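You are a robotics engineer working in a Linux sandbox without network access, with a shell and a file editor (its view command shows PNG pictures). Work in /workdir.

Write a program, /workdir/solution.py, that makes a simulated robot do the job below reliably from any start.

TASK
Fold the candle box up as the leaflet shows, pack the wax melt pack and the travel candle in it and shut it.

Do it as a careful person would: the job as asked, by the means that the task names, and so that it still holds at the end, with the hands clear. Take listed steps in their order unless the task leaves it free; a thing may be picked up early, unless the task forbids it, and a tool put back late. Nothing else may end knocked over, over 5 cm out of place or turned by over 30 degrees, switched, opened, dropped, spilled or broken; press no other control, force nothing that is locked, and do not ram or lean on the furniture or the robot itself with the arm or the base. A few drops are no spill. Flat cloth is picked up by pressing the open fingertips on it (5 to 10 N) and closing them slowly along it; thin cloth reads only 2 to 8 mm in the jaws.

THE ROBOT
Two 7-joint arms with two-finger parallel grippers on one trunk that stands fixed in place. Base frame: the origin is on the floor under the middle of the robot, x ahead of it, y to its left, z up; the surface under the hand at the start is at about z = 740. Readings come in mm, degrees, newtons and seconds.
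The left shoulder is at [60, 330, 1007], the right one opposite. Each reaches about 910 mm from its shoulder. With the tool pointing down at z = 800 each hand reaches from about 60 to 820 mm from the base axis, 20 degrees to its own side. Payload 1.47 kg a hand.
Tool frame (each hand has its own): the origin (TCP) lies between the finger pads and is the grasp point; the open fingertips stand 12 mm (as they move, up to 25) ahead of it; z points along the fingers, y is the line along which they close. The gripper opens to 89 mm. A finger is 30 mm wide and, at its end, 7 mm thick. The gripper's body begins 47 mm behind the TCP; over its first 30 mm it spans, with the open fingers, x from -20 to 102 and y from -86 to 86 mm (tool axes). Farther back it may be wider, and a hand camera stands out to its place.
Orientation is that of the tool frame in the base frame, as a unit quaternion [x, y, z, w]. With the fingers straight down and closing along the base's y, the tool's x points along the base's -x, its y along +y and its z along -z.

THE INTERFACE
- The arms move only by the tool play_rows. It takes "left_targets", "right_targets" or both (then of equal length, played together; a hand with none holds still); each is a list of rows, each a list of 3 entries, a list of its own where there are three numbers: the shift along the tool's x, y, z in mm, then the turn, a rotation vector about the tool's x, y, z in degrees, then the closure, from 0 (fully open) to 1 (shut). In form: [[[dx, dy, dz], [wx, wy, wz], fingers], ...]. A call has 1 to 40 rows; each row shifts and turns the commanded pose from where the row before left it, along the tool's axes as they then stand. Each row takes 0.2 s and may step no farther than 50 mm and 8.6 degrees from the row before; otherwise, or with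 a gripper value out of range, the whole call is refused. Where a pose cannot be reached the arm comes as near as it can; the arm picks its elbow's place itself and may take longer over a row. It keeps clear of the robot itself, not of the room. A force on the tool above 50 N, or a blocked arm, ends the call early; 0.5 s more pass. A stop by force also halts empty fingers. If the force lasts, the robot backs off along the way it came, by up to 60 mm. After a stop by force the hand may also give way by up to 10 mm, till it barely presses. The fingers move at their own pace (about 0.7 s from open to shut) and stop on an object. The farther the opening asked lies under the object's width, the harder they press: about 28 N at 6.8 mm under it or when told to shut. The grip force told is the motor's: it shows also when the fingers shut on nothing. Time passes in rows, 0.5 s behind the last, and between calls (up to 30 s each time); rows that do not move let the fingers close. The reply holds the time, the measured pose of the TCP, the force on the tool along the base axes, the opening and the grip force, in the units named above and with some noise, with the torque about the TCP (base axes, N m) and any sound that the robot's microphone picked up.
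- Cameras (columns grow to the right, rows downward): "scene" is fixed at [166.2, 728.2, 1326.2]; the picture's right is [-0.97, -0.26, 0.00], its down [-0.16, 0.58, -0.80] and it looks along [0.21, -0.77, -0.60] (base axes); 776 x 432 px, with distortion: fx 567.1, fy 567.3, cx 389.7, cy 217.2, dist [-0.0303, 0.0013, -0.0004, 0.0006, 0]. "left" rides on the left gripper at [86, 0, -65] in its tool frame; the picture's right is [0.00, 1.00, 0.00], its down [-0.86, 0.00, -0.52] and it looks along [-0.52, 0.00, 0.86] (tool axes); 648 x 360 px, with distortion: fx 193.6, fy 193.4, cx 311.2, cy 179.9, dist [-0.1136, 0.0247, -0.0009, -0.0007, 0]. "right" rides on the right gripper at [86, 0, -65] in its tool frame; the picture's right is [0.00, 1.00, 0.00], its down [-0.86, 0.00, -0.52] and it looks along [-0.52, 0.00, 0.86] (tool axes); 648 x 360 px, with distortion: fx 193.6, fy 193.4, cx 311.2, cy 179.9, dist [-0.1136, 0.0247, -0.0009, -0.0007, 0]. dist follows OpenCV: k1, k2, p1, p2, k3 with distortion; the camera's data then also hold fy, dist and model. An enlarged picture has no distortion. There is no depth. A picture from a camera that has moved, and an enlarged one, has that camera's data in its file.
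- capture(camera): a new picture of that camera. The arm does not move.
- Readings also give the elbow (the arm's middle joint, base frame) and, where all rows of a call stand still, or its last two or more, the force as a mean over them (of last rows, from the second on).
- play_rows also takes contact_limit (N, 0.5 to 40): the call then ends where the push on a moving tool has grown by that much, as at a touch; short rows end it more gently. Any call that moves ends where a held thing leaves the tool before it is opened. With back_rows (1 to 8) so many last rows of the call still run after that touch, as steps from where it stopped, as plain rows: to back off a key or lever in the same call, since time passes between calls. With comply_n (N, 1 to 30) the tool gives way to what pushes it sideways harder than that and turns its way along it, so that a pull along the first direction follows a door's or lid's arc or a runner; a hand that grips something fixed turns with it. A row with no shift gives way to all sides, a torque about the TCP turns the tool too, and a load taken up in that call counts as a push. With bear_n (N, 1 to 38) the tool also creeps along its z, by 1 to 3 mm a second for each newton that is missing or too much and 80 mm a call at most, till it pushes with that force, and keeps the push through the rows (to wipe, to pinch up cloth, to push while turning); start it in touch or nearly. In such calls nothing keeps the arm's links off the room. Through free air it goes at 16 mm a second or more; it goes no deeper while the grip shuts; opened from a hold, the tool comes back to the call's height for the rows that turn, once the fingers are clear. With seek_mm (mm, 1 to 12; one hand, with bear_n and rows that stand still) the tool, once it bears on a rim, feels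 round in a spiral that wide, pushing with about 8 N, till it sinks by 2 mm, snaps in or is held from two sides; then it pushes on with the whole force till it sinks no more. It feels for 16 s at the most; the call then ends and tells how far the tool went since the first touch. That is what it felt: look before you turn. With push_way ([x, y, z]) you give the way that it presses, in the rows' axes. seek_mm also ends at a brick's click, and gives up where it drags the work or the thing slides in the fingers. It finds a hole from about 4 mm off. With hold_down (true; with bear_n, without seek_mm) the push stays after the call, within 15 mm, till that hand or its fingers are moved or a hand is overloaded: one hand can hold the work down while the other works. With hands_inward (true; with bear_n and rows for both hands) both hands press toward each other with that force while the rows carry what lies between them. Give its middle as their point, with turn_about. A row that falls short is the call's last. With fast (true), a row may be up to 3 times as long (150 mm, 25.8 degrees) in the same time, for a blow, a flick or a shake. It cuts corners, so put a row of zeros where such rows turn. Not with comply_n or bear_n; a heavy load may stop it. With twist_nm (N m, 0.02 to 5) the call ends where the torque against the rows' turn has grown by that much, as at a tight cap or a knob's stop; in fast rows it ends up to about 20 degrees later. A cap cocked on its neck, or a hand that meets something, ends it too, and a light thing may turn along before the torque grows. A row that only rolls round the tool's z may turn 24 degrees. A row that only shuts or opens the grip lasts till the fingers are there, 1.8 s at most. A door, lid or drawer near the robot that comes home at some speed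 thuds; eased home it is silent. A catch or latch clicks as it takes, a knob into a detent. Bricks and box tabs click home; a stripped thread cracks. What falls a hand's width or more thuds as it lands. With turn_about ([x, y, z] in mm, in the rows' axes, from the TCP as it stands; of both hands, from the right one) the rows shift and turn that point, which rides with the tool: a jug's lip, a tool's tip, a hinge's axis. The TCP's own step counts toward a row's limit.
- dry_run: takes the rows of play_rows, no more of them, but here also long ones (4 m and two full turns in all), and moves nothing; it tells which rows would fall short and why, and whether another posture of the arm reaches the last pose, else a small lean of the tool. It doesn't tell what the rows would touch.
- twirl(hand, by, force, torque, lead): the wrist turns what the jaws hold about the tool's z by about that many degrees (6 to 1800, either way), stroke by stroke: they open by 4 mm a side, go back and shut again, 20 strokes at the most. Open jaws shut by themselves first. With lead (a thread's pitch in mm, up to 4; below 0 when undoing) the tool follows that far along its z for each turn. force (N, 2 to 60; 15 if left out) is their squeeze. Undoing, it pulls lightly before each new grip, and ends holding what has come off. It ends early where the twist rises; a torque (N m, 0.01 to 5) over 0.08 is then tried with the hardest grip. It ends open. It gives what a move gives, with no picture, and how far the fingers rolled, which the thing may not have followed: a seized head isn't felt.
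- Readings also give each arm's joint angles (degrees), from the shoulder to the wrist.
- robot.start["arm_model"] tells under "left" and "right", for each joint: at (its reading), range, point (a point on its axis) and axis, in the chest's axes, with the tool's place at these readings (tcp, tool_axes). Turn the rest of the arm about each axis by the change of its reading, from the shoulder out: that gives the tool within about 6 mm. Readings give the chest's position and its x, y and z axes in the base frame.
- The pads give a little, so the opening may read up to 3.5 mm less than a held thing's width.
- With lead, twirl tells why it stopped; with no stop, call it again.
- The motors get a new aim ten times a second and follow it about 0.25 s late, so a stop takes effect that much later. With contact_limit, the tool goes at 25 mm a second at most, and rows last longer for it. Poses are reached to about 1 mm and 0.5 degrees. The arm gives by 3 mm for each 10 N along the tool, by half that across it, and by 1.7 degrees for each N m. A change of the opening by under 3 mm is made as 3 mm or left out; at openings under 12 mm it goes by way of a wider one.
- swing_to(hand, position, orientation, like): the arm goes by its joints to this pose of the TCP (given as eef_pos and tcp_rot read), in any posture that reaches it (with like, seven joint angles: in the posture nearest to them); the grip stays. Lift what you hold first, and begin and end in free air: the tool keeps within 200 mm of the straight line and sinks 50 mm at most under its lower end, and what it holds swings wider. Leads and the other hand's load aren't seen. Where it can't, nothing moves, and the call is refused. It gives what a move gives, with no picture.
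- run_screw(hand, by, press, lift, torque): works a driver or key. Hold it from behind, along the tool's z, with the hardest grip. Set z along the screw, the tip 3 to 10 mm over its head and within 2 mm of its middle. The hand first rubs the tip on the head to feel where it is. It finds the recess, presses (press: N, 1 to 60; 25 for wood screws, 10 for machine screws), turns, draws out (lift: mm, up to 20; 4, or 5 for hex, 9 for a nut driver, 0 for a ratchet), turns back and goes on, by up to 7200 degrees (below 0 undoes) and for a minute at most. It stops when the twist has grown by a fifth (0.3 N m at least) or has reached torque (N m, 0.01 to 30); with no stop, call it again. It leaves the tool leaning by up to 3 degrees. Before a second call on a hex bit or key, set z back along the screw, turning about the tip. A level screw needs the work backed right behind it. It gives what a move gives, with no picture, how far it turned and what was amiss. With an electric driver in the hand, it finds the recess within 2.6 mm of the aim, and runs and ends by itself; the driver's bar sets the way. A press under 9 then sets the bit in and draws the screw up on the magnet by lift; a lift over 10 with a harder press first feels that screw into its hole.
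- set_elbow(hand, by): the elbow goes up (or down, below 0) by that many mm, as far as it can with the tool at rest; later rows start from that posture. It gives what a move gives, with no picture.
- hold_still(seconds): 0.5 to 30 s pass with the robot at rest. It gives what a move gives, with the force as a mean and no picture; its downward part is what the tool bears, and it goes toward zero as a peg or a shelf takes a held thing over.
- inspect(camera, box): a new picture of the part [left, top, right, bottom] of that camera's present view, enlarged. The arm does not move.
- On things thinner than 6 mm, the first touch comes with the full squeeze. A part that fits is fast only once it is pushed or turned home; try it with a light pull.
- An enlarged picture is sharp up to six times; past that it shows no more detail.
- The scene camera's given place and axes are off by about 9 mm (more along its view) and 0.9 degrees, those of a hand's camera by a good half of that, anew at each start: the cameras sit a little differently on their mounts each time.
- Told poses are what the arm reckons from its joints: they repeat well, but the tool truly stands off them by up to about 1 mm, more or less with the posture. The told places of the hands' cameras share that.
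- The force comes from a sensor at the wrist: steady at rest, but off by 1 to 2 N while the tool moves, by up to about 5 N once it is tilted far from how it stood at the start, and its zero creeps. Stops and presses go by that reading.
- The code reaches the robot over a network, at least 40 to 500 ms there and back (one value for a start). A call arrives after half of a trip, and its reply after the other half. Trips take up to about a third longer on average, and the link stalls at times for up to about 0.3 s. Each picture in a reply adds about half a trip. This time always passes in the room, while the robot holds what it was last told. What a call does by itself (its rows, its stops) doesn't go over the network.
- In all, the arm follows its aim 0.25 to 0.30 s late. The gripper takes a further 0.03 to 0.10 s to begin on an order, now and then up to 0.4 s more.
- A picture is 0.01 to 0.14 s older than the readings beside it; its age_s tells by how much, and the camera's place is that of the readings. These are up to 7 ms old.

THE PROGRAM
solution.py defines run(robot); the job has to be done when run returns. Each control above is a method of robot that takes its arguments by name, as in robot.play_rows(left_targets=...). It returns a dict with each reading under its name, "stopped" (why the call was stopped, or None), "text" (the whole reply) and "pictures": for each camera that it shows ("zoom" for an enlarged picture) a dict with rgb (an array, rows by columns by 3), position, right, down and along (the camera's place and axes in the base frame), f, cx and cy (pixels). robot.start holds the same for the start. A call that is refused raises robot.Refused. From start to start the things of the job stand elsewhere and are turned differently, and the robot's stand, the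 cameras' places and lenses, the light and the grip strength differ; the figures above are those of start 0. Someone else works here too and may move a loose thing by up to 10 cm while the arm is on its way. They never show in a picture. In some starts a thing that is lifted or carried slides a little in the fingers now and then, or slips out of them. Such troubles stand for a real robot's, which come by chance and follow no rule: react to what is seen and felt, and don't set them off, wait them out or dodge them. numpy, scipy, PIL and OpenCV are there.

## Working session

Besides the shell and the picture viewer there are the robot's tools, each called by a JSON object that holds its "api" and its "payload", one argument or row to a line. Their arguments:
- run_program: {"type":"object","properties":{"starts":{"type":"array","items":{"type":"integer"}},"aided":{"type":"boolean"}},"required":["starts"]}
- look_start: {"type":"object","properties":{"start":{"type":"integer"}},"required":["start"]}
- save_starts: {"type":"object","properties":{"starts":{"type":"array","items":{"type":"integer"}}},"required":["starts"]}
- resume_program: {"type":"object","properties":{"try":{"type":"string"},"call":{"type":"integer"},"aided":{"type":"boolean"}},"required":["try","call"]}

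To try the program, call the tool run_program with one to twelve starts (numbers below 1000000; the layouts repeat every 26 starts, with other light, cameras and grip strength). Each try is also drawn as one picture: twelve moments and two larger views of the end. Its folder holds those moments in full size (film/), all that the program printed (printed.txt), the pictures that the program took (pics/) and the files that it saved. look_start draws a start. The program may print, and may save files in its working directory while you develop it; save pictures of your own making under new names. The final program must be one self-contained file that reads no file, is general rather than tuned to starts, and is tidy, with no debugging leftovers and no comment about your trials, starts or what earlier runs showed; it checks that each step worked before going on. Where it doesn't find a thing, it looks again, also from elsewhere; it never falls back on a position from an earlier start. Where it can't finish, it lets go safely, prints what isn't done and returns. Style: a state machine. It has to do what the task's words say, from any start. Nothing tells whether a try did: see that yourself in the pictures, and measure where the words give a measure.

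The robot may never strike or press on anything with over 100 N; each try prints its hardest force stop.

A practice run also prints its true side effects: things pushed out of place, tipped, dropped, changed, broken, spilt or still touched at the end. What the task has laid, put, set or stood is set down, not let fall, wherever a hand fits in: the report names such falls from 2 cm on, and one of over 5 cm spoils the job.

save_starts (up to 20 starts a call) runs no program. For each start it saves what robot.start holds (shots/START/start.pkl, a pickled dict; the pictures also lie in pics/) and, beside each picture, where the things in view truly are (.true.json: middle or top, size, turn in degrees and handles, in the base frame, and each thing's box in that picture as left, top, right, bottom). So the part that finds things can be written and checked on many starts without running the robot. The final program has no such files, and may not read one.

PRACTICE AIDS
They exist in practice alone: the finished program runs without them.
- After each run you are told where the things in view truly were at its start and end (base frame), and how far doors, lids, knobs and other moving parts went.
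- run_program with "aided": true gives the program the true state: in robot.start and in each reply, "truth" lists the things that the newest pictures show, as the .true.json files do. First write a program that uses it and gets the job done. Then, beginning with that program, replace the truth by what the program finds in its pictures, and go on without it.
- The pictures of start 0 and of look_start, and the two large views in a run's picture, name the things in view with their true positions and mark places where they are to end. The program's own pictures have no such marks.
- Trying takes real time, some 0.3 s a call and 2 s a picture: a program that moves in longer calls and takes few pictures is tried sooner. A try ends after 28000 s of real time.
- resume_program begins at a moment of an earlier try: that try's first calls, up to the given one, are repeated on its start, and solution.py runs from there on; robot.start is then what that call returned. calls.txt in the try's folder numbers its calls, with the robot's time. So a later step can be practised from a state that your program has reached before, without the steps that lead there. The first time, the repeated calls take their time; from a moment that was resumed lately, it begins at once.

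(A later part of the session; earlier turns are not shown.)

{"api": "run_program", "payload": {
  "starts": [0,1,6,7,8,9,10,11,13,16,19,20],
  "aided": true
}}

```text
start 0: the program ran to its end; ended at 802 s after 510 calls; force stops 0; side effects: wax melt pack was let fall 3 cm into its place; picture: runs/085_start0/film.png
truly, at the start (base frame, mm): candle box middle [325.0, 135.0, 741.0], turned -172.0 degrees; wax melt pack middle [508.0, -74.0, 752.0], turned -130.0 degrees; candle box inside top [325.0, 134.0, 743.0], turned -172.0 degrees; travel candle middle [535.0, 172.0, 754.0], turned -81.0 degrees; candle box left lid wing middle [426.0, -17.0, 741.0], turned to 0.0 degrees (shut 90.0, open 0.0); candle box left back ear middle [424.0, 65.0, 741.0], turned to 0.0 degrees (shut 90.0, open 0.0); candle box lid middle [347.0, -25.0, 741.0], turned to -0.0 degrees (shut 90.0, open 0.0); candle box lid flap middle [358.0, -99.0, 741.0], turned to 0.0 degrees (shut 90.0, open 0.0); box leaflet middle [688.0, 72.0, 873.0], turned -91.0 degrees; candle box back wall middle [337.0, 52.0, 741.0], turned to -0.0 degrees (shut 90.0, open 0.0); candle box left side middle [413.0, 148.0, 741.0], turned to -0.0 degrees (shut 90.0, open 0.0); candle box right lid wing middle [270.0, -39.0, 741.0], turned to 0.0 degrees (shut 90.0, open 0.0); candle box left front ear middle [401.0, 232.0, 741.0], turned to -0.0 degrees (shut 90.0, open 0.0); candle box right back ear middle [249.0, 41.0, 741.0], turned to 0.0 degrees (shut 90.0, open 0.0); candle box wall top middle [310.0, 241.0, 741.0], turned to 0.0 degrees (shut 90.0, open 0.0); candle box inner wall middle [307.0, 263.0, 741.0], turned to 0.0 degrees (shut 90.0, open 0.0)
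truly, at the end (base frame, mm): candle box middle [330.0, 85.0, 741.0], turned 180.0 degrees; wax melt pack middle [313.0, 76.0, 755.0], turned 7.0 degrees; candle box inside top [330.0, 84.0, 743.0], turned 180.0 degrees; travel candle middle [335.0, 227.0, 754.0], turned 9.0 degrees; candle box lid flap middle [330.0, -87.0, 868.0], turned to 54.7 degrees (shut 90.0, open 0.0); candle box wall top middle [330.0, 146.0, 781.0], turned to 78.1 degrees (shut 90.0, open 0.0); candle box front wall middle [330.0, 150.0, 761.0], turned to 89.4 degrees (shut 90.0, open 0.0); candle box inner wall middle [330.0, 143.0, 763.0], turned to 100.6 degrees (shut 90.0, open 0.0); candle box left front ear middle [376.0, 146.0, 762.0], turned to 89.5 degrees (shut 90.0, open 0.0); candle box lid middle [330.0, -48.0, 811.0], turned to 0.3 degrees (shut 90.0, open 0.0); candle box left lid wing middle [404.0, -42.0, 820.0], turned to 46.9 degrees (shut 90.0, open 0.0); candle box right lid wing middle [256.0, -42.0, 820.0], turned to 48.4 degrees (shut 90.0, open 0.0); candle box left side middle [400.0, 85.0, 761.0], turned to 88.5 degrees (shut 90.0, open 0.0); candle box right side middle [261.0, 85.0, 761.0], turned to 88.5 degrees (shut 90.0, open 0.0); towel middle [369.0, -261.0, 759.0], its own corners [[276.0, -264.0, 741.0], [359.0, -305.0, 741.0], [493.0, -282.0, 741.0], [440.0, -256.0, 772.0]], 20% lying open; yellow t-shirt middle [340.0, 436.0, 768.0], its own corners (two of the hem, then the upper outer ends) [[277.0, 454.0, 742.0], [306.0, 367.0, 742.0], [336.0, 340.0, 741.0], [296.0, 518.0, 741.0]], the middle of its top edge [440.0, 415.0, 742.0], 20% lying open
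truly, parts that move: candle box left lid wing turns from 90 (shut) to 0 (open) degrees: 0 at the start, -0.8 to 95.2 on the way, 46.9 at the end; candle box left back ear turns from 90 (shut) to 0 (open) degrees: 0 at the start, -0.1 to 141.9 on the way, 84.4 at the end; candle box lid turns from 90 (shut) to 0 (open) degrees: -0 at the start, -2.3 to 11.3 on the way, 0.3 at the end; candle box lid flap turns from 90 (shut) to 0 (open) degrees: 0 at the start, -0.1 to 99.4 on the way, 54.7 at the end; candle box back wall turns from 90 (shut) to 0 (open) degrees: -0 at the start, -0.8 to 90.7 on the way, 45 at the end; candle box left side turns from 90 (shut) to 0 (open) degrees: -0 at the start, -0 to 124.2 on the way, 88.5 at the end; candle box right lid wing turns from 90 (shut) to 0 (open) degrees: 0 at the start, 0 to 96 on the way, 48.4 at the end; candle box left front ear turns from 90 (shut) to 0 (open) degrees: -0 at the start, -0 to 142.2 on the way, 89.5 at the end
pack_wax: the wax melt pack slipped out.
pack_candle: the travel candle slipped out.
pack_candle: the travel candle did not reach the box's floor.
pack_candle: the travel candle did not reach the box's floor.
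pack_candle: the travel candle did not reach the box's floor.
pack_candle: the travel candle did not reach the box's floor.
pack_candle: the travel candle did not reach the box's floor.
pack_candle: the travel candle did not reach the box's floor.
pack_candle: the travel candle did not reach the box's floor.
Not done: check item and the steps after it.

start 1: the program ran to its end; ended at 808 s after 415 calls; force stops 0; side effects: none; picture: runs/085_start1/film.png
truly, at the start (base frame, mm): candle box middle [428.0, 170.0, 741.0], turned 177.0 degrees; wax melt pack middle [539.0, -69.0, 752.0], turned -20.0 degrees; candle box inside top [428.0, 168.0, 743.0], turned 177.0 degrees; travel candle middle [565.0, 193.0, 754.0], turned -109.0 degrees; candle box front wall middle [432.0, 253.0, 741.0], turned to -0.0 degrees (shut 90.0, open 0.0); candle box wall top middle [433.0, 276.0, 741.0], turned to 0.0 degrees (shut 90.0, open 0.0); candle box right front ear middle [344.0, 259.0, 741.0], turned to -0.0 degrees (shut 90.0, open 0.0); candle box inner wall middle [434.0, 299.0, 741.0], turned to 0.0 degrees (shut 90.0, open 0.0); candle box right side middle [339.0, 174.0, 741.0], turned to 0.0 degrees (shut 90.0, open 0.0); candle box lid flap middle [416.0, -66.0, 741.0], turned to 0.0 degrees (shut 90.0, open 0.0); candle box left front ear middle [520.0, 250.0, 741.0], turned to -0.0 degrees (shut 90.0, open 0.0); candle box left side middle [517.0, 165.0, 741.0], turned to -0.0 degrees (shut 90.0, open 0.0); yellow t-shirt middle [390.0, 436.0, 768.0], its own corners (two of the hem, then the upper outer ends) [[327.0, 454.0, 742.0], [356.0, 367.0, 742.0], [386.0, 340.0, 741.0], [346.0, 518.0, 741.0]], the middle of its top edge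 [490.0, 415.0, 742.0], 21% lying open; candle box lid middle [420.0, 8.0, 741.0], turned to -0.0 degrees (shut 90.0, open 0.0); candle box right lid wing middle [341.0, 9.0, 741.0], turned to 0.0 degrees (shut 90.0, open 0.0); candle box back wall middle [424.0, 86.0, 741.0], turned to -0.0 degrees (shut 90.0, open 0.0)
truly, at the end (base frame, mm): candle box middle [482.0, 114.0, 741.0], turned -179.0 degrees; candle box inside top [482.0, 112.0, 743.0], turned -179.0 degrees; candle box wall top middle [481.0, 175.0, 781.0], turned to 85.6 degrees (shut 90.0, open 0.0); candle box lid flap middle [481.0, 166.0, 763.0], turned to 85.3 degrees (shut 90.0, open 0.0); candle box inner wall middle [481.0, 171.0, 762.0], turned to 93.3 degrees (shut 90.0, open 0.0); candle box front wall middle [481.0, 178.0, 761.0], turned to 89.2 degrees (shut 90.0, open 0.0); candle box lid middle [482.0, 107.0, 779.0], turned to 94.1 degrees (shut 90.0, open 0.0); candle box right lid wing middle [417.0, 108.0, 765.0], turned to 87.0 degrees (shut 90.0, open 0.0); candle box right side middle [413.0, 113.0, 761.0], turned to 89.2 degrees (shut 90.0, open 0.0); candle box left lid wing middle [547.0, 110.0, 765.0], turned to 86.9 degrees (shut 90.0, open 0.0); candle box left side middle [551.0, 114.0, 761.0], turned to 89.2 degrees (shut 90.0, open 0.0); candle box back wall middle [483.0, 48.0, 761.0], turned to 86.9 degrees (shut 90.0, open 0.0); candle box left back ear middle [530.0, 53.0, 761.0], turned to 89.5 degrees (shut 90.0, open 0.0); box leaflet middle [730.0, 80.0, 873.0], turned -91.0 degrees; yellow t-shirt middle [390.0, 436.0, 768.0], its own corners (two of the hem, then the upper outer ends) [[327.0, 454.0, 742.0], [356.0, 367.0, 742.0], [386.0, 340.0, 741.0],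 [346.0, 518.0, 741.0]], the middle of its top edge [490.0, 415.0, 742.0], 20% lying open; towel middle [419.0, -261.0, 759.0], its own corners [[325.0, -264.0, 741.0], [409.0, -305.0, 741.0], [543.0, -282.0, 741.0], [490.0, -256.0, 772.0]], 20% lying open
truly, parts that move: candle box front wall turns from 90 (shut) to 0 (open) degrees: -0 at the start, -1.8 to 91.7 on the way, 89.2 at the end; candle box wall top turns from 90 (shut) to 0 (open) degrees: 0 at the start, -0.1 to 87.3 on the way, 85.6 at the end; candle box right front ear turns from 90 (shut) to 0 (open) degrees: -0 at the start, -0 to 142.6 on the way, 89.5 at the end; candle box inner wall turns from 90 (shut) to 0 (open) degrees: 0 at the start, 0 to 121 on the way, 93.3 at the end; candle box right side turns from 90 (shut) to 0 (open) degrees: 0 at the start, 0 to 122.5 on the way, 89.2 at the end; candle box lid flap turns from 90 (shut) to 0 (open) degrees: 0 at the start, -0.5 to 109 on the way, 85.3 at the end; candle box left front ear turns from 90 (shut) to 0 (open) degrees: -0 at the start, -0.4 to 140.5 on the way, 89.5 at the end; candle box left side turns from 90 (shut) to 0 (open) degrees: -0 at the start, -0 to 126.6 on the way, 89.2 at the end
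pack_wax: the wax melt pack is not in the fingers.
pack_candle: the travel candle slipped out.
The box is folded, packed and shut.

start 6: the program ran to its end; ended at 786 s after 392 calls; force stops 0; side effects: none; picture: runs/085_start6/film.png
truly, at the start (base frame, mm): candle box middle [455.0, -68.0, 741.0], turned 144.0 degrees; wax melt pack middle [618.0, -197.0, 752.0], turned 29.0 degrees; candle box inside top [454.0, -69.0, 743.0], turned 144.0 degrees; travel candle middle [613.0, 71.0, 754.0], turned -90.0 degrees; candle box right front ear middle [434.0, 53.0, 741.0], turned to -0.0 degrees (shut 90.0, open 0.0); yellow t-shirt middle [440.0, 286.0, 768.0], its own corners (two of the hem, then the upper outer ends) [[377.0, 304.0, 742.0], [406.0, 217.0, 742.0], [436.0, 190.0, 741.0], [396.0, 368.0, 741.0]], the middle of its top edge [540.0, 265.0, 742.0], 20% lying open; candle box inner wall middle [531.0, 37.0, 741.0], turned to 0.0 degrees (shut 90.0, open 0.0); candle box wall top middle [518.0, 18.0, 741.0], turned to 0.0 degrees (shut 90.0, open 0.0); candle box front wall middle [505.0, 0.0, 741.0], turned to -0.0 degrees (shut 90.0, open 0.0); candle box right side middle [384.0, -16.0, 741.0], turned to 0.0 degrees (shut 90.0, open 0.0); candle box left lid wing middle [422.0, -248.0, 741.0], turned to 0.0 degrees (shut 90.0, open 0.0); candle box lid middle [360.0, -199.0, 741.0], turned to -0.0 degrees (shut 90.0, open 0.0); candle box lid flap middle [317.0, -259.0, 741.0], turned to 0.0 degrees (shut 90.0, open 0.0); candle box left front ear middle [577.0, -51.0, 741.0], turned to -0.0 degrees (shut 90.0, open 0.0); candle box left back ear middle [478.0, -187.0, 741.0], turned to 0.0 degrees (shut 90.0, open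 0.0); candle box back wall middle [406.0, -136.0, 741.0], turned to -0.0 degrees (shut 90.0, open 0.0)
truly, at the end (base frame, mm): candle box middle [481.0, -41.0, 741.0], turned -179.0 degrees; candle box inside top [481.0, -43.0, 743.0], turned -179.0 degrees; candle box wall top middle [480.0, 20.0, 781.0], turned to 86.3 degrees (shut 90.0, open 0.0); candle box lid flap middle [480.0, 12.0, 764.0], turned to 85.4 degrees (shut 90.0, open 0.0); candle box inner wall middle [480.0, 16.0, 762.0], turned to 92.6 degrees (shut 90.0, open 0.0); candle box front wall middle [480.0, 23.0, 761.0], turned to 89.2 degrees (shut 90.0, open 0.0); candle box lid middle [481.0, -48.0, 780.0], turned to 93.9 degrees (shut 90.0, open 0.0); candle box right lid wing middle [416.0, -47.0, 765.0], turned to 86.9 degrees (shut 90.0, open 0.0); candle box right side middle [412.0, -42.0, 761.0], turned to 89.1 degrees (shut 90.0, open 0.0); candle box left lid wing middle [546.0, -45.0, 765.0], turned to 86.9 degrees (shut 90.0, open 0.0); candle box left side middle [550.0, -40.0, 761.0], turned to 89.1 degrees (shut 90.0, open 0.0); candle box back wall middle [482.0, -106.0, 761.0], turned to 86.8 degrees (shut 90.0, open 0.0); candle box left back ear middle [529.0, -102.0, 761.0], turned to 89.2 degrees (shut 90.0, open 0.0); box leaflet middle [787.0, -95.0, 873.0], turned -94.0 degrees; yellow t-shirt middle [440.0, 286.0, 768.0], its own corners (two of the hem, then the upper outer ends) [[377.0, 304.0, 742.0], [406.0, 217.0, 742.0], [436.0, 190.0, 741.0], [396.0, 368.0, 741.0]], the middle of its top edge [540.0, 265.0, 742.0], 20% lying open; towel middle [469.0, -411.0, 759.0], its own corners [[376.0, -414.0, 741.0], [459.0, -455.0, 741.0], [593.0, -432.0, 741.0], [540.0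, -406.0, 772.0]], 20% lying open
truly, parts that move: candle box right front ear turns from 90 (shut) to 0 (open) degrees: -0 at the start, -0.1 to 142.9 on the way, 89.5 at the end; candle box inner wall turns from 90 (shut) to 0 (open) degrees: 0 at the start, 0 to 121.1 on the way, 92.6 at the end; candle box wall top turns from 90 (shut) to 0 (open) degrees: 0 at the start, -0.1 to 87.9 on the way, 86.3 at the end; candle box front wall turns from 90 (shut) to 0 (open) degrees: -0 at the start, -1.6 to 91.7 on the way, 89.2 at the end; candle box right side turns from 90 (shut) to 0 (open) degrees: 0 at the start, 0 to 127 on the way, 89.1 at the end; candle box left lid wing turns from 90 (shut) to 0 (open) degrees: 0 at the start, -0.5 to 94.9 on the way, 86.9 at the end; candle box lid turns from 90 (shut) to 0 (open) degrees: -0 at the start, -1.6 to 93.9 on the way, 93.9 at the end; candle box lid flap turns from 90 (shut) to 0 (open) degrees: 0 at the start, -0.1 to 108.3 on the way, 85.4 at the end
pack_wax: the wax melt pack slipped out.
pack_candle: the travel candle slipped out.
The box is folded, packed and shut.

start 7: the program ran to its end; ended at 746 s after 475 calls; force stops 0; side effects: none; picture: runs/085_start7/film.png
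truly, at the start (base frame, mm): candle box middle [319.0, 143.0, 741.0], turned -166.0 degrees; wax melt pack middle [522.0, -33.0, 752.0], turned 166.0 degrees; candle box inside top [319.0, 141.0, 743.0], turned -166.0 degrees; travel candle middle [517.0, 217.0, 754.0], turned -112.0 degrees; folded yellow t-shirt middle [620.0, 428.0, 771.0], turned -89.0 degrees; yellow t-shirt middle [340.0, 436.0, 768.0], its own corners (two of the hem, then the upper outer ends) [[277.0, 454.0, 742.0], [306.0, 367.0, 742.0], [336.0, 340.0, 741.0], [296.0, 518.0, 741.0]], the middle of its top edge [440.0, 415.0, 742.0], 20% lying open; candle box left lid wing middle [436.0, 3.0, 741.0], turned to 0.0 degrees (shut 90.0, open 0.0); folded yellow t-shirt middle [630.0, 432.0, 750.0], turned -91.0 degrees; candle box lid flap middle [378.0, -86.0, 741.0], turned to 0.0 degrees (shut 90.0, open 0.0); candle box lid middle [359.0, -14.0, 741.0], turned to -0.0 degrees (shut 90.0, open 0.0); box leaflet middle [691.0, 42.0, 873.0], turned -92.0 degrees; candle box left back ear middle [425.0, 85.0, 741.0], turned to 0.0 degrees (shut 90.0, open 0.0); candle box back wall middle [340.0, 62.0, 741.0], turned to -0.0 degrees (shut 90.0, open 0.0); candle box right lid wing middle [284.0, -36.0, 741.0], turned to 0.0 degrees (shut 90.0, open 0.0); candle box left front ear middle [383.0, 247.0, 741.0], turned to -0.0 degrees (shut 90.0, open 0.0); towel middle [369.0, -261.0, 759.0], its own corners [[276.0, -264.0, 741.0], [359.0, -305.0, 741.0], [493.0, -282.0, 741.0], [440.0, -256.0, 772.0]], 20% lying open
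truly, at the end (base frame, mm): candle box middle [458.0, 112.0, 741.0], turned -179.0 degrees; candle box inside top [458.0, 110.0, 743.0], turned -179.0 degrees; candle box wall top middle [457.0, 173.0, 781.0], turned to 86.1 degrees (shut 90.0, open 0.0); candle box lid flap middle [457.0, 164.0, 764.0], turned to 85.3 degrees (shut 90.0, open 0.0); candle box inner wall middle [457.0, 169.0, 762.0], turned to 92.8 degrees (shut 90.0, open 0.0); candle box front wall middle [457.0, 176.0, 761.0], turned to 89.2 degrees (shut 90.0, open 0.0); candle box lid middle [458.0, 104.0, 780.0], turned to 94.0 degrees (shut 90.0, open 0.0); candle box right lid wing middle [392.0, 106.0, 765.0], turned to 86.9 degrees (shut 90.0, open 0.0); candle box right side middle [388.0, 111.0, 761.0], turned to 89.1 degrees (shut 90.0, open 0.0); candle box left lid wing middle [523.0, 107.0, 765.0], turned to 86.9 degrees (shut 90.0, open 0.0); candle box left side middle [527.0, 112.0, 761.0], turned to 89.1 degrees (shut 90.0, open 0.0); candle box back wall middle [458.0, 46.0, 761.0], turned to 86.8 degrees (shut 90.0, open 0.0); candle box left back ear middle [505.0, 51.0, 761.0], turned to 89.2 degrees (shut 90.0, open 0.0); box leaflet middle [691.0, 42.0, 873.0], turned -92.0 degrees; yellow t-shirt middle [340.0, 436.0, 768.0], its own corners (two of the hem, then the upper outer ends) [[277.0, 454.0, 742.0], [306.0, 367.0, 742.0], [336.0, 340.0, 741.0], [296.0, 518.0, 741.0]], the middle of its top edge [440.0, 415.0, 742.0], 21% lying open; folded yellow t-shirt middle [620.0, 428.0, 771.0], turned -89.0 degrees
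truly, parts that move: candle box left lid wing turns from 90 (shut) to 0 (open) degrees: 0 at the start, -0.6 to 94.9 on the way, 86.9 at the end; candle box lid flap turns from 90 (shut) to 0 (open) degrees: 0 at the start, 0 to 109.2 on the way, 85.3 at the end; candle box lid turns from 90 (shut) to 0 (open) degrees: -0 at the start, -0.9 to 94 on the way, 94 at the end; candle box left back ear turns from 90 (shut) to 0 (open) degrees: 0 at the start, -0.2 to 141.8 on the way, 89.2 at the end; candle box back wall turns from 90 (shut) to 0 (open) degrees: -0 at the start, -0.9 to 90.7 on the way, 86.8 at the end; candle box right lid wing turns from 90 (shut) to 0 (open) degrees: 0 at the start, 0 to 95.9 on the way, 86.9 at the end; candle box left front ear turns from 90 (shut) to 0 (open) degrees: -0 at the start, -0.2 to 141.8 on the way, 89.5 at the end; candle box right back ear turns from 90 (shut) to 0 (open) degrees: 0 at the start, 0 to 142.5 on the way, 89.2 at the end
pack_wax: the wax melt pack slipped out.
pack_candle: the box was not to be made out.
pack_candle: the box was not to be made out.
pack_candle: the travel candle is not to be seen in the box.
The box is folded, packed and shut.

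start 8: the program ran to its end; ended at 927 s after 437 calls; force stops 0; side effects: none; picture: runs/085_start8/film.png
truly, at the start (base frame, mm): candle box middle [436.0, -4.0, 741.0], turned 170.0 degrees; wax melt pack middle [610.0, -216.0, 752.0], turned 137.0 degrees; candle box inside top [436.0, -6.0, 743.0], turned 170.0 degrees; travel candle middle [617.0, 73.0, 754.0], turned -82.0 degrees; candle box lid middle [407.0, -164.0, 741.0], turned to -0.0 degrees (shut 90.0, open 0.0); candle box lid flap middle [393.0, -237.0, 741.0], turned to 0.0 degrees (shut 90.0, open 0.0); candle box left lid wing middle [484.0, -181.0, 741.0], turned to 0.0 degrees (shut 90.0, open 0.0); candle box right lid wing middle [329.0, -152.0, 741.0], turned to 0.0 degrees (shut 90.0, open 0.0); candle box back wall middle [421.0, -87.0, 741.0], turned to -0.0 degrees (shut 90.0, open 0.0); candle box left back ear middle [508.0, -102.0, 741.0], turned to 0.0 degrees (shut 90.0, open 0.0); yellow t-shirt middle [440.0, 286.0, 768.0], its own corners (two of the hem, then the upper outer ends) [[377.0, 304.0, 742.0], [406.0, 217.0, 742.0], [436.0, 190.0, 741.0], [396.0, 368.0, 741.0]], the middle of its top edge [540.0, 265.0, 742.0], 20% lying open; candle box right back ear middle [334.0, -70.0, 741.0], turned to 0.0 degrees (shut 90.0, open 0.0); candle box inner wall middle [459.0, 123.0, 741.0], turned to 0.0 degrees (shut 90.0, open 0.0); candle box wall top middle [455.0, 101.0, 741.0], turned to 0.0 degrees (shut 90.0, open 0.0); candle box right front ear middle [364.0, 95.0, 741.0], turned to -0.0 degrees (shut 90.0, open 0.0); candle box front wall middle [451.0, 78.0, 741.0], turned to -0.0 degrees (shut 90.0, open 0.0)
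truly, at the end (base frame, mm): candle box middle [485.0, -37.0, 741.0], turned -179.0 degrees; candle box inside top [485.0, -38.0, 743.0], turned -179.0 degrees; candle box wall top middle [484.0, 24.0, 781.0], turned to 85.9 degrees (shut 90.0, open 0.0); candle box lid flap middle [484.0, 16.0, 764.0], turned to 85.4 degrees (shut 90.0, open 0.0); candle box inner wall middle [484.0, 21.0, 762.0], turned to 93.0 degrees (shut 90.0, open 0.0); candle box front wall middle [484.0, 28.0, 761.0], turned to 89.2 degrees (shut 90.0, open 0.0); candle box lid middle [485.0, -44.0, 780.0], turned to 93.9 degrees (shut 90.0, open 0.0); candle box right lid wing middle [420.0, -42.0, 765.0], turned to 86.9 degrees (shut 90.0, open 0.0); candle box right side middle [415.0, -38.0, 761.0], turned to 89.1 degrees (shut 90.0, open 0.0); candle box left lid wing middle [550.0, -41.0, 765.0], turned to 86.9 degrees (shut 90.0, open 0.0); candle box left side middle [554.0, -36.0, 761.0], turned to 89.1 degrees (shut 90.0, open 0.0); candle box back wall middle [486.0, -102.0, 761.0], turned to 86.8 degrees (shut 90.0, open 0.0); candle box left back ear middle [533.0, -97.0, 761.0], turned to 89.2 degrees (shut 90.0, open 0.0); box leaflet middle [777.0, -98.0, 873.0], turned -88.0 degrees; yellow t-shirt middle [440.0, 286.0, 768.0], its own corners (two of the hem, then the upper outer ends) [[377.0, 304.0, 742.0], [406.0, 217.0, 742.0], [436.0, 190.0, 741.0], [396.0, 368.0, 741.0]], the middle of its top edge [540.0, 265.0, 742.0], 20% lying open; towel middle [469.0, -411.0, 759.0], its own corners [[376.0, -414.0, 741.0], [459.0, -455.0, 741.0], [593.0, -432.0, 741.0], [540.0, -406.0, 772.0]], 20% lying open
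truly, parts that move: candle box lid turns from 90 (shut) to 0 (open) degrees: -0 at the start, -0.3 to 93.9 on the way, 93.9 at the end; candle box lid flap turns from 90 (shut) to 0 (open) degrees: 0 at the start, 0 to 108.4 on the way, 85.4 at the end; candle box left lid wing turns from 90 (shut) to 0 (open) degrees: 0 at the start, -0.2 to 96.6 on the way, 86.9 at the end; candle box right lid wing turns from 90 (shut) to 0 (open) degrees: 0 at the start, -0.3 to 97.7 on the way, 86.9 at the end; candle box back wall turns from 90 (shut) to 0 (open) degrees: -0 at the start, -1 to 90.7 on the way, 86.8 at the end; candle box left back ear turns from 90 (shut) to 0 (open) degrees: 0 at the start, -0.5 to 141.2 on the way, 89.2 at the end; candle box right back ear turns from 90 (shut) to 0 (open) degrees: 0 at the start, 0 to 143 on the way, 89.2 at the end; candle box inner wall turns from 90 (shut) to 0 (open) degrees: 0 at the start, 0 to 121.1 on the way, 93 at the end
pack_wax: the wax melt pack slipped out.
pack_candle: the travel candle slipped out.
The box is folded, packed and shut.

start 9: the program ran to its end; ended at 941 s after 464 calls; force stops 0; side effects: none; picture: runs/085_start9/film.png
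truly, at the start (base frame, mm): candle box middle [362.0, -7.0, 741.0], turned 165.0 degrees; wax melt pack middle [560.0, -187.0, 752.0], turned 152.0 degrees; candle box inside top [361.0, -8.0, 743.0], turned 165.0 degrees; travel candle middle [579.0, 110.0, 754.0], turned -65.0 degrees; candle box left lid wing middle [397.0, -186.0, 741.0], turned to 0.0 degrees (shut 90.0, open 0.0); candle box left back ear middle [426.0, -109.0, 741.0], turned to 0.0 degrees (shut 90.0, open 0.0); towel middle [419.0, -361.0, 759.0], its own corners [[326.0, -364.0, 741.0], [409.0, -405.0, 741.0], [543.0, -382.0, 741.0], [490.0, -356.0, 772.0]], 20% lying open; candle box lid middle [321.0, -164.0, 741.0], turned to 0.0 degrees (shut 90.0, open 0.0); candle box left side middle [447.0, -29.0, 741.0], turned to -0.0 degrees (shut 90.0, open 0.0); candle box lid flap middle [302.0, -235.0, 741.0], turned to 0.0 degrees (shut 90.0, open 0.0); candle box back wall middle [341.0, -88.0, 741.0], turned to -0.0 degrees (shut 90.0, open 0.0); box leaflet middle [745.0, -69.0, 873.0], turned -88.0 degrees; candle box inner wall middle [394.0, 118.0, 741.0], turned to 0.0 degrees (shut 90.0, open 0.0); candle box wall top middle [388.0, 96.0, 741.0], turned to 0.0 degrees (shut 90.0, open 0.0); candle box front wall middle [383.0, 74.0, 741.0], turned to -0.0 degrees (shut 90.0, open 0.0); candle box right front ear middle [297.0, 98.0, 741.0], turned to -0.0 degrees (shut 90.0, open 0.0)
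truly, at the end (base frame, mm): candle box middle [482.0, 14.0, 741.0], turned -179.0 degrees; candle box inside top [482.0, 13.0, 743.0], turned -179.0 degrees; candle box wall top middle [481.0, 75.0, 781.0], turned to 85.8 degrees (shut 90.0, open 0.0); candle box lid flap middle [481.0, 67.0, 764.0], turned to 85.3 degrees (shut 90.0, open 0.0); candle box inner wall middle [481.0, 72.0, 762.0], turned to 93.2 degrees (shut 90.0, open 0.0); candle box front wall middle [481.0, 79.0, 761.0], turned to 89.2 degrees (shut 90.0, open 0.0); candle box lid middle [482.0, 7.0, 780.0], turned to 94.0 degrees (shut 90.0, open 0.0); candle box right lid wing middle [417.0, 8.0, 765.0], turned to 86.9 degrees (shut 90.0, open 0.0); candle box right side middle [413.0, 13.0, 761.0], turned to 89.1 degrees (shut 90.0, open 0.0); candle box left lid wing middle [548.0, 11.0, 765.0], turned to 86.9 degrees (shut 90.0, open 0.0); candle box left side middle [551.0, 16.0, 761.0], turned to 89.1 degrees (shut 90.0, open 0.0); candle box back wall middle [484.0, -51.0, 761.0], turned to 86.8 degrees (shut 90.0, open 0.0); candle box left back ear middle [530.0, -46.0, 761.0], turned to 89.2 degrees (shut 90.0, open 0.0); box leaflet middle [745.0, -69.0, 873.0], turned -88.0 degrees; yellow t-shirt middle [390.0, 336.0, 768.0], its own corners (two of the hem, then the upper outer ends) [[327.0, 354.0, 742.0], [356.0, 267.0, 742.0], [386.0, 240.0, 741.0], [346.0, 418.0, 741.0]], the middle of its top edge [490.0, 315.0, 742.0], 20% lying open; towel middle [419.0, -361.0, 759.0], its own corners [[326.0, -364.0, 741.0], [409.0, -405.0, 741.0], [543.0, -382.0, 741.0], [490.0, -356.0, 772.0]], 20% lying open
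truly, parts that move: candle box left lid wing turns from 90 (shut) to 0 (open) degrees: 0 at the start, -0.3 to 95.9 on the way, 86.9 at the end; candle box left back ear turns from 90 (shut) to 0 (open) degrees: 0 at the start, 0 to 142.2 on the way, 89.2 at the end; candle box lid turns from 90 (shut) to 0 (open) degrees: 0 at the start, -1.9 to 94 on the way, 94 at the end; candle box left side turns from 90 (shut) to 0 (open) degrees: -0 at the start, -0 to 128.3 on the way, 89.1 at the end; candle box lid flap turns from 90 (shut) to 0 (open) degrees: 0 at the start, -0.2 to 108.8 on the way, 85.3 at the end; candle box back wall turns from 90 (shut) to 0 (open) degrees: -0 at the start, -0.6 to 90.7 on the way, 86.8 at the end; candle box inner wall turns from 90 (shut) to 0 (open) degrees: 0 at the start, 0 to 121 on the way, 93.2 at the end; candle box wall top turns from 90 (shut) to 0 (open) degrees: 0 at the start, -0.1 to 87.5 on the way, 85.8 at the end
pack_wax: the wax melt pack slipped out.
lay_item_down: the wax melt pack is not in the fingers.
pack_candle: the travel candle slipped out.
The box is folded, packed and shut.

start 10: the program ran to its end; ended at 873 s after 470 calls; force stops 0; side effects: travel candle was let fall 2 cm into its place; picture: runs/085_start10/film.png
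truly, at the start (base frame, mm): candle box middle [365.0, 159.0, 741.0], turned -149.0 degrees; wax melt pack middle [567.0, -112.0, 752.0], turned 60.0 degrees; candle box inside top [366.0, 157.0, 743.0], turned -149.0 degrees; travel candle middle [575.0, 211.0, 754.0], turned -109.0 degrees; candle box lid flap middle [486.0, -44.0, 741.0], turned to 0.0 degrees (shut 90.0, open 0.0); yellow t-shirt middle [390.0, 436.0, 768.0], its own corners (two of the hem, then the upper outer ends) [[327.0, 454.0, 742.0], [356.0, 367.0, 742.0], [386.0, 340.0, 741.0], [346.0, 518.0, 741.0]], the middle of its top edge [490.0, 415.0, 742.0], 20% lying open; candle box lid middle [448.0, 20.0, 741.0], turned to -0.0 degrees (shut 90.0, open 0.0); candle box right lid wing middle [382.0, -23.0, 741.0], turned to 0.0 degrees (shut 90.0, open 0.0); candle box left lid wing middle [517.0, 58.0, 741.0], turned to 0.0 degrees (shut 90.0, open 0.0); candle box left front ear middle [397.0, 277.0, 741.0], turned to -0.0 degrees (shut 90.0, open 0.0); candle box back wall middle [408.0, 87.0, 741.0], turned to -0.0 degrees (shut 90.0, open 0.0); candle box right back ear middle [332.0, 42.0, 741.0], turned to 0.0 degrees (shut 90.0, open 0.0); candle box left side middle [441.0, 205.0, 741.0], turned to -0.0 degrees (shut 90.0, open 0.0); towel middle [419.0, -261.0, 759.0], its own corners [[326.0, -264.0, 741.0], [409.0, -305.0, 741.0], [543.0, -282.0, 741.0], [490.0, -256.0, 772.0]], 20% lying open; candle box left back ear middle [483.0, 133.0, 741.0], turned to 0.0 degrees (shut 90.0, open 0.0); candle box inner wall middle [298.0, 270.0, 741.0], turned to 0.0 degrees (shut 90.0, open 0.0)
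truly, at the end (base frame, mm): candle box middle [485.0, 104.0, 741.0], turned -179.0 degrees; candle box inside top [485.0, 102.0, 743.0], turned -179.0 degrees; candle box wall top middle [484.0, 165.0, 781.0], turned to 85.9 degrees (shut 90.0, open 0.0); candle box lid flap middle [484.0, 157.0, 763.0], turned to 85.4 degrees (shut 90.0, open 0.0); candle box inner wall middle [484.0, 161.0, 762.0], turned to 93.0 degrees (shut 90.0, open 0.0); candle box front wall middle [484.0, 168.0, 761.0], turned to 89.2 degrees (shut 90.0, open 0.0); candle box lid middle [485.0, 97.0, 779.0], turned to 94.0 degrees (shut 90.0, open 0.0); candle box right side middle [416.0, 103.0, 761.0], turned to 89.1 degrees (shut 90.0, open 0.0); candle box left lid wing middle [550.0, 100.0, 765.0], turned to 86.9 degrees (shut 90.0, open 0.0); candle box left side middle [554.0, 105.0, 761.0], turned to 89.1 degrees (shut 90.0, open 0.0); candle box back wall middle [486.0, 39.0, 761.0], turned to 87.0 degrees (shut 90.0, open 0.0); candle box left back ear middle [533.0, 43.0, 761.0], turned to 89.5 degrees (shut 90.0, open 0.0); box leaflet middle [741.0, 33.0, 873.0], turned -90.0 degrees; yellow t-shirt middle [390.0, 436.0, 768.0], its own corners (two of the hem, then the upper outer ends) [[327.0, 454.0, 742.0], [356.0, 367.0, 742.0], [386.0, 340.0, 741.0], [346.0, 518.0, 741.0]], the middle of its top edge [490.0, 415.0, 742.0], 20% lying open; towel middle [419.0, -261.0, 759.0], its own corners [[326.0, -264.0, 741.0], [409.0, -305.0, 741.0], [543.0, -282.0, 741.0], [490.0, -256.0, 772.0]], 20% lying open; folded yellow t-shirt middle [670.0, 428.0, 771.0], turned -89.0 degrees
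truly, parts that move: candle box lid flap turns from 90 (shut) to 0 (open) degrees: 0 at the start, 0 to 110 on the way, 85.4 at the end; candle box lid turns from 90 (shut) to 0 (open) degrees: -0 at the start, -1.7 to 94 on the way, 94 at the end; candle box right lid wing turns from 90 (shut) to 0 (open) degrees: 0 at the start, 0 to 97.1 on the way, 86.9 at the end; candle box left lid wing turns from 90 (shut) to 0 (open) degrees: 0 at the start, -0.2 to 94.6 on the way, 86.9 at the end; candle box left front ear turns from 90 (shut) to 0 (open) degrees: -0 at the start, -0.3 to 141.2 on the way, 89.5 at the end; candle box back wall turns from 90 (shut) to 0 (open) degrees: -0 at the start, -0.5 to 90.7 on the way, 87 at the end; candle box right back ear turns from 90 (shut) to 0 (open) degrees: 0 at the start, 0 to 142.8 on the way, 89.5 at the end; candle box left side turns from 90 (shut) to 0 (open) degrees: -0 at the start, -0 to 128.2 on the way, 89.1 at the end
pack_wax: the wax melt pack slipped out.
pack_candle: the travel candle slipped out.
pack_candle: a finger was stopped above the travel candle.
lay_item_down: the travel candle is not in the fingers.
The box is folded, packed and shut.

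start 11: the program ran to its end; ended at 696 s after 401 calls; force stops 0; side effects: none; picture: runs/085_start11/film.png
truly, at the start (base frame, mm): candle box middle [427.0, 68.0, 741.0], turned -176.0 degrees; wax melt pack middle [583.0, -178.0, 752.0], turned -92.0 degrees; candle box inside top [427.0, 66.0, 743.0], turned -176.0 degrees; travel candle middle [569.0, 170.0, 754.0], turned -93.0 degrees; candle box lid flap middle [442.0, -168.0, 741.0], turned to 0.0 degrees (shut 90.0, open 0.0); candle box lid middle [437.0, -94.0, 741.0], turned to -0.0 degrees (shut 90.0, open 0.0); candle box right lid wing middle [359.0, -102.0, 741.0], turned to 0.0 degrees (shut 90.0, open 0.0); candle box left lid wing middle [516.0, -92.0, 741.0], turned to 0.0 degrees (shut 90.0, open 0.0); towel middle [419.0, -311.0, 759.0], its own corners [[326.0, -314.0, 741.0], [409.0, -355.0, 741.0], [543.0, -332.0, 741.0], [490.0, -306.0, 772.0]], 20% lying open; candle box inner wall middle [418.0, 197.0, 741.0], turned to 0.0 degrees (shut 90.0, open 0.0); candle box wall top middle [420.0, 174.0, 741.0], turned to 0.0 degrees (shut 90.0, open 0.0); candle box front wall middle [421.0, 151.0, 741.0], turned to -0.0 degrees (shut 90.0, open 0.0); candle box back wall middle [432.0, -16.0, 741.0], turned to -0.0 degrees (shut 90.0, open 0.0); candle box right front ear middle [333.0, 147.0, 741.0], turned to -0.0 degrees (shut 90.0, open 0.0); candle box left front ear middle [509.0, 158.0, 741.0], turned to -0.0 degrees (shut 90.0, open 0.0); candle box right back ear middle [344.0, -21.0, 741.0], turned to 0.0 degrees (shut 90.0, open 0.0)
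truly, at the end (base frame, mm): candle box middle [489.0, 58.0, 741.0], turned -178.0 degrees; candle box inside top [489.0, 57.0, 743.0], turned -178.0 degrees; candle box wall top middle [486.0, 119.0, 781.0], turned to 84.8 degrees (shut 90.0, open 0.0); candle box lid flap middle [487.0, 111.0, 764.0], turned to 85.5 degrees (shut 90.0, open 0.0); candle box inner wall middle [487.0, 116.0, 762.0], turned to 94.1 degrees (shut 90.0, open 0.0); candle box front wall middle [486.0, 123.0, 761.0], turned to 89.2 degrees (shut 90.0, open 0.0); candle box lid middle [489.0, 51.0, 780.0], turned to 93.8 degrees (shut 90.0, open 0.0); candle box right lid wing middle [424.0, 51.0, 766.0], turned to 86.9 degrees (shut 90.0, open 0.0); candle box right side middle [419.0, 56.0, 761.0], turned to 89.1 degrees (shut 90.0, open 0.0); candle box left lid wing middle [554.0, 56.0, 766.0], turned to 86.9 degrees (shut 90.0, open 0.0); candle box left side middle [558.0, 61.0, 761.0], turned to 89.1 degrees (shut 90.0, open 0.0); candle box back wall middle [491.0, -7.0, 761.0], turned to 86.8 degrees (shut 90.0, open 0.0); candle box left back ear middle [538.0, -1.0, 761.0], turned to 89.2 degrees (shut 90.0, open 0.0); box leaflet middle [745.0, -3.0, 873.0], turned -90.0 degrees; yellow t-shirt middle [390.0, 386.0, 768.0], its own corners (two of the hem, then the upper outer ends) [[327.0, 404.0, 742.0], [356.0, 317.0, 742.0], [386.0, 290.0, 741.0], [346.0, 468.0, 741.0]], the middle of its top edge [490.0, 365.0, 742.0], 20% lying open; towel middle [419.0, -311.0, 759.0], its own corners [[326.0, -314.0, 741.0], [409.0, -355.0, 741.0], [543.0, -332.0, 741.0], [490.0, -306.0, 772.0]], 20% lying open
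truly, parts that move: candle box lid flap turns from 90 (shut) to 0 (open) degrees: 0 at the start, -0.3 to 109.2 on the way, 85.5 at the end; candle box lid turns from 90 (shut) to 0 (open) degrees: -0 at the start, -0.4 to 93.8 on the way, 93.8 at the end; candle box right lid wing turns from 90 (shut) to 0 (open) degrees: 0 at the start, 0 to 99.5 on the way, 86.9 at the end; candle box left lid wing turns from 90 (shut) to 0 (open) degrees: 0 at the start, -1 to 95.4 on the way, 86.9 at the end; candle box inner wall turns from 90 (shut) to 0 (open) degrees: 0 at the start, 0 to 121 on the way, 94.1 at the end; candle box wall top turns from 90 (shut) to 0 (open) degrees: 0 at the start, -0.1 to 86.6 on the way, 84.8 at the end; candle box front wall turns from 90 (shut) to 0 (open) degrees: -0 at the start, -1.2 to 91.6 on the way, 89.2 at the end; candle box back wall turns from 90 (shut) to 0 (open) degrees: -0 at the start, -0.9 to 90.7 on the way, 86.8 at the end
pack_wax: the wax melt pack slipped out.
pack_candle: the travel candle slipped out.
The box is folded, packed and shut.

start 13: the program ran to its end; ended at 853 s after 579 calls; force stops 0; side effects: none; picture: runs/085_start13/film.png
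truly, at the start (base frame, mm): candle box middle [384.0, 93.0, 741.0], turned 174.0 degrees; wax melt pack middle [532.0, -108.0, 752.0], turned 26.0 degrees; candle box inside top [384.0, 91.0, 743.0], turned 174.0 degrees; travel candle middle [548.0, 204.0, 754.0], turned -73.0 degrees; candle box left lid wing middle [445.0, -79.0, 741.0], turned to 0.0 degrees (shut 90.0, open 0.0); candle box lid flap middle [359.0, -142.0, 741.0], turned to 0.0 degrees (shut 90.0, open 0.0); candle box lid middle [367.0, -69.0, 741.0], turned to -0.0 degrees (shut 90.0, open 0.0); candle box inner wall middle [398.0, 221.0, 741.0], turned to 0.0 degrees (shut 90.0, open 0.0); towel middle [369.0, -261.0, 759.0], its own corners [[275.0, -264.0, 741.0], [359.0, -305.0, 741.0], [493.0, -282.0, 741.0], [440.0, -256.0, 772.0]], 20% lying open; candle box wall top middle [395.0, 199.0, 741.0], turned to 0.0 degrees (shut 90.0, open 0.0); candle box left front ear middle [481.0, 168.0, 741.0], turned to -0.0 degrees (shut 90.0, open 0.0); candle box left back ear middle [463.0, 1.0, 741.0], turned to 0.0 degrees (shut 90.0, open 0.0); candle box front wall middle [393.0, 176.0, 741.0], turned to -0.0 degrees (shut 90.0, open 0.0); candle box back wall middle [375.0, 9.0, 741.0], turned to -0.0 degrees (shut 90.0, open 0.0); candle box right lid wing middle [289.0, -63.0, 741.0], turned to 0.0 degrees (shut 90.0, open 0.0); yellow t-shirt middle [340.0, 436.0, 768.0], its own corners (two of the hem, then the upper outer ends) [[277.0, 454.0, 742.0], [306.0, 367.0, 742.0], [336.0, 340.0, 741.0], [296.0, 518.0, 741.0]], the middle of its top edge [440.0, 415.0, 742.0], 20% lying open
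truly, at the end (base frame, mm): candle box middle [364.0, 110.0, 741.0], turned 180.0 degrees; wax melt pack middle [339.0, 107.0, 755.0], turned 0.0 degrees; candle box inside top [364.0, 109.0, 743.0], turned 180.0 degrees; travel candle middle [521.0, 120.0, 754.0], turned -68.0 degrees; candle box left side middle [433.0, 110.0, 761.0], turned to 88.5 degrees (shut 90.0, open 0.0); candle box left lid wing middle [438.0, -17.0, 821.0], turned to 46.9 degrees (shut 90.0, open 0.0); candle box left back ear middle [411.0, 48.0, 761.0], turned to 84.5 degrees (shut 90.0, open 0.0); candle box wall top middle [364.0, 171.0, 781.0], turned to 77.6 degrees (shut 90.0, open 0.0); box leaflet middle [698.0, 30.0, 873.0], turned -90.0 degrees; candle box inner wall middle [364.0, 168.0, 763.0], turned to 101.1 degrees (shut 90.0, open 0.0); candle box front wall middle [364.0, 175.0, 761.0], turned to 89.4 degrees (shut 90.0, open 0.0); candle box lid middle [364.0, -22.0, 812.0], turned to 0.4 degrees (shut 90.0, open 0.0); candle box back wall middle [364.0, 33.0, 755.0], turned to 45.3 degrees (shut 90.0, open 0.0); candle box lid flap middle [364.0, -61.0, 869.0], turned to 54.6 degrees (shut 90.0, open 0.0); candle box right back ear middle [316.0, 48.0, 761.0], turned to 84.6 degrees (shut 90.0, open 0.0); candle box right side middle [294.0, 110.0, 761.0], turned to 88.6 degrees (shut 90.0, open 0.0)
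truly, parts that move: candle box left lid wing turns from 90 (shut) to 0 (open) degrees: 0 at the start, -0.5 to 95.7 on the way, 46.9 at the end; candle box lid flap turns from 90 (shut) to 0 (open) degrees: 0 at the start, -0.3 to 99.2 on the way, 54.6 at the end; candle box lid turns from 90 (shut) to 0 (open) degrees: -0 at the start, -1.5 to 10.6 on the way, 0.4 at the end; candle box inner wall turns from 90 (shut) to 0 (open) degrees: 0 at the start, 0 to 121 on the way, 101.1 at the end; candle box wall top turns from 90 (shut) to 0 (open) degrees: 0 at the start, -0.1 to 84.5 on the way, 77.6 at the end; candle box left front ear turns from 90 (shut) to 0 (open) degrees: -0 at the start, -0.2 to 141.8 on the way, 89.5 at the end; candle box left back ear turns from 90 (shut) to 0 (open) degrees: 0 at the start, 0 to 142 on the way, 84.5 at the end; candle box front wall turns from 90 (shut) to 0 (open) degrees: -0 at the start, -0.8 to 91.3 on the way, 89.4 at the end
pack_wax: the wax melt pack slipped out.
pack_candle: the box was not to be made out.
pack_candle: the box was not to be made out.
pack_candle: the box was not to be made out.
pack_candle: the box was not to be made out.
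pack_candle: the box was not to be made out.
pack_candle: the box was not to be made out.
pack_candle: the box was not to be made out.
pack_candle: the box was not to be made out.
Not done: check item and the steps after it.

start 16: the program ran to its end; ended at 879 s after 467 calls; force stops 0; side effects: wax melt pack was let fall 5 cm into its place; picture: runs/085_start16/film.png
truly, at the start (base frame, mm): candle box middle [500.0, 71.0, 741.0], turned 168.0 degrees; wax melt pack middle [688.0, -126.0, 752.0], turned 0.0 degrees; candle box inside top [500.0, 70.0, 743.0], turned 168.0 degrees; travel candle middle [683.0, 164.0, 754.0], turned -92.0 degrees; candle box lid middle [466.0, -87.0, 741.0], turned to -0.0 degrees (shut 90.0, open 0.0); candle box lid flap middle [450.0, -160.0, 741.0], turned to 0.0 degrees (shut 90.0, open 0.0); candle box right lid wing middle [388.0, -73.0, 741.0], turned to 0.0 degrees (shut 90.0, open 0.0); candle box left lid wing middle [542.0, -107.0, 741.0], turned to 0.0 degrees (shut 90.0, open 0.0); candle box back wall middle [482.0, -11.0, 741.0], turned to -0.0 degrees (shut 90.0, open 0.0); candle box right back ear middle [396.0, 9.0, 741.0], turned to 0.0 degrees (shut 90.0, open 0.0); candle box left back ear middle [569.0, -29.0, 741.0], turned to 0.0 degrees (shut 90.0, open 0.0); towel middle [519.0, -311.0, 759.0], its own corners [[425.0, -314.0, 741.0], [509.0, -355.0, 741.0], [643.0, -332.0, 741.0], [590.0, -306.0, 772.0]], 20% lying open; candle box right front ear middle [432.0, 173.0, 741.0], turned to -0.0 degrees (shut 90.0, open 0.0); candle box right side middle [413.0, 90.0, 741.0], turned to 0.0 degrees (shut 90.0, open 0.0); candle box left side middle [587.0, 52.0, 741.0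], turned to -0.0 degrees (shut 90.0, open 0.0); yellow t-shirt middle [490.0, 386.0, 768.0], its own corners (two of the hem, then the upper outer ends) [[427.0, 404.0, 742.0], [456.0, 317.0, 742.0], [486.0, 290.0, 741.0], [446.0, 468.0, 741.0]], the middle of its top edge [590.0, 365.0, 742.0], 20% lying open
truly, at the end (base frame, mm): candle box middle [482.0, 64.0, 741.0], turned 179.0 degrees; wax melt pack middle [524.0, 54.0, 755.0], turned -2.0 degrees; candle box lid flap middle [483.0, 116.0, 815.0], turned to 64.8 degrees (shut 90.0, open 0.0); candle box wall top middle [483.0, 125.0, 781.0], turned to 78.2 degrees (shut 90.0, open 0.0); candle box lid middle [482.0, 51.0, 803.0], turned to 73.7 degrees (shut 90.0, open 0.0); candle box front wall middle [483.0, 129.0, 761.0], turned to 89.3 degrees (shut 90.0, open 0.0); candle box left lid wing middle [548.0, 57.0, 791.0], turned to 85.4 degrees (shut 90.0, open 0.0); candle box left side middle [552.0, 63.0, 761.0], turned to 88.1 degrees (shut 90.0, open 0.0); candle box back wall middle [481.0, -2.0, 761.0], turned to 83.8 degrees (shut 90.0, open 0.0); candle box left back ear middle [528.0, 2.0, 762.0], turned to 88.8 degrees (shut 90.0, open 0.0); yellow t-shirt middle [490.0, 386.0, 768.0], its own corners (two of the hem, then the upper outer ends) [[427.0, 404.0, 742.0], [456.0, 317.0, 742.0], [486.0, 290.0, 741.0], [446.0, 468.0, 741.0]], the middle of its top edge [590.0, 365.0, 742.0], 20% lying open; towel middle [519.0, -311.0, 759.0], its own corners [[425.0, -314.0, 741.0], [509.0, -355.0, 741.0], [643.0, -332.0, 741.0], [590.0, -306.0, 772.0]], 20% lying open; box leaflet middle [844.0, 25.0, 873.0], turned -88.0 degrees; folded yellow t-shirt middle [770.0, 377.0, 771.0], turned -89.0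 degrees; pink tray middle [780.0, -373.0, 754.0], turned -90.0 degrees; folded yellow t-shirt middle [780.0, 381.0, 750.0], turned -91.0 degrees
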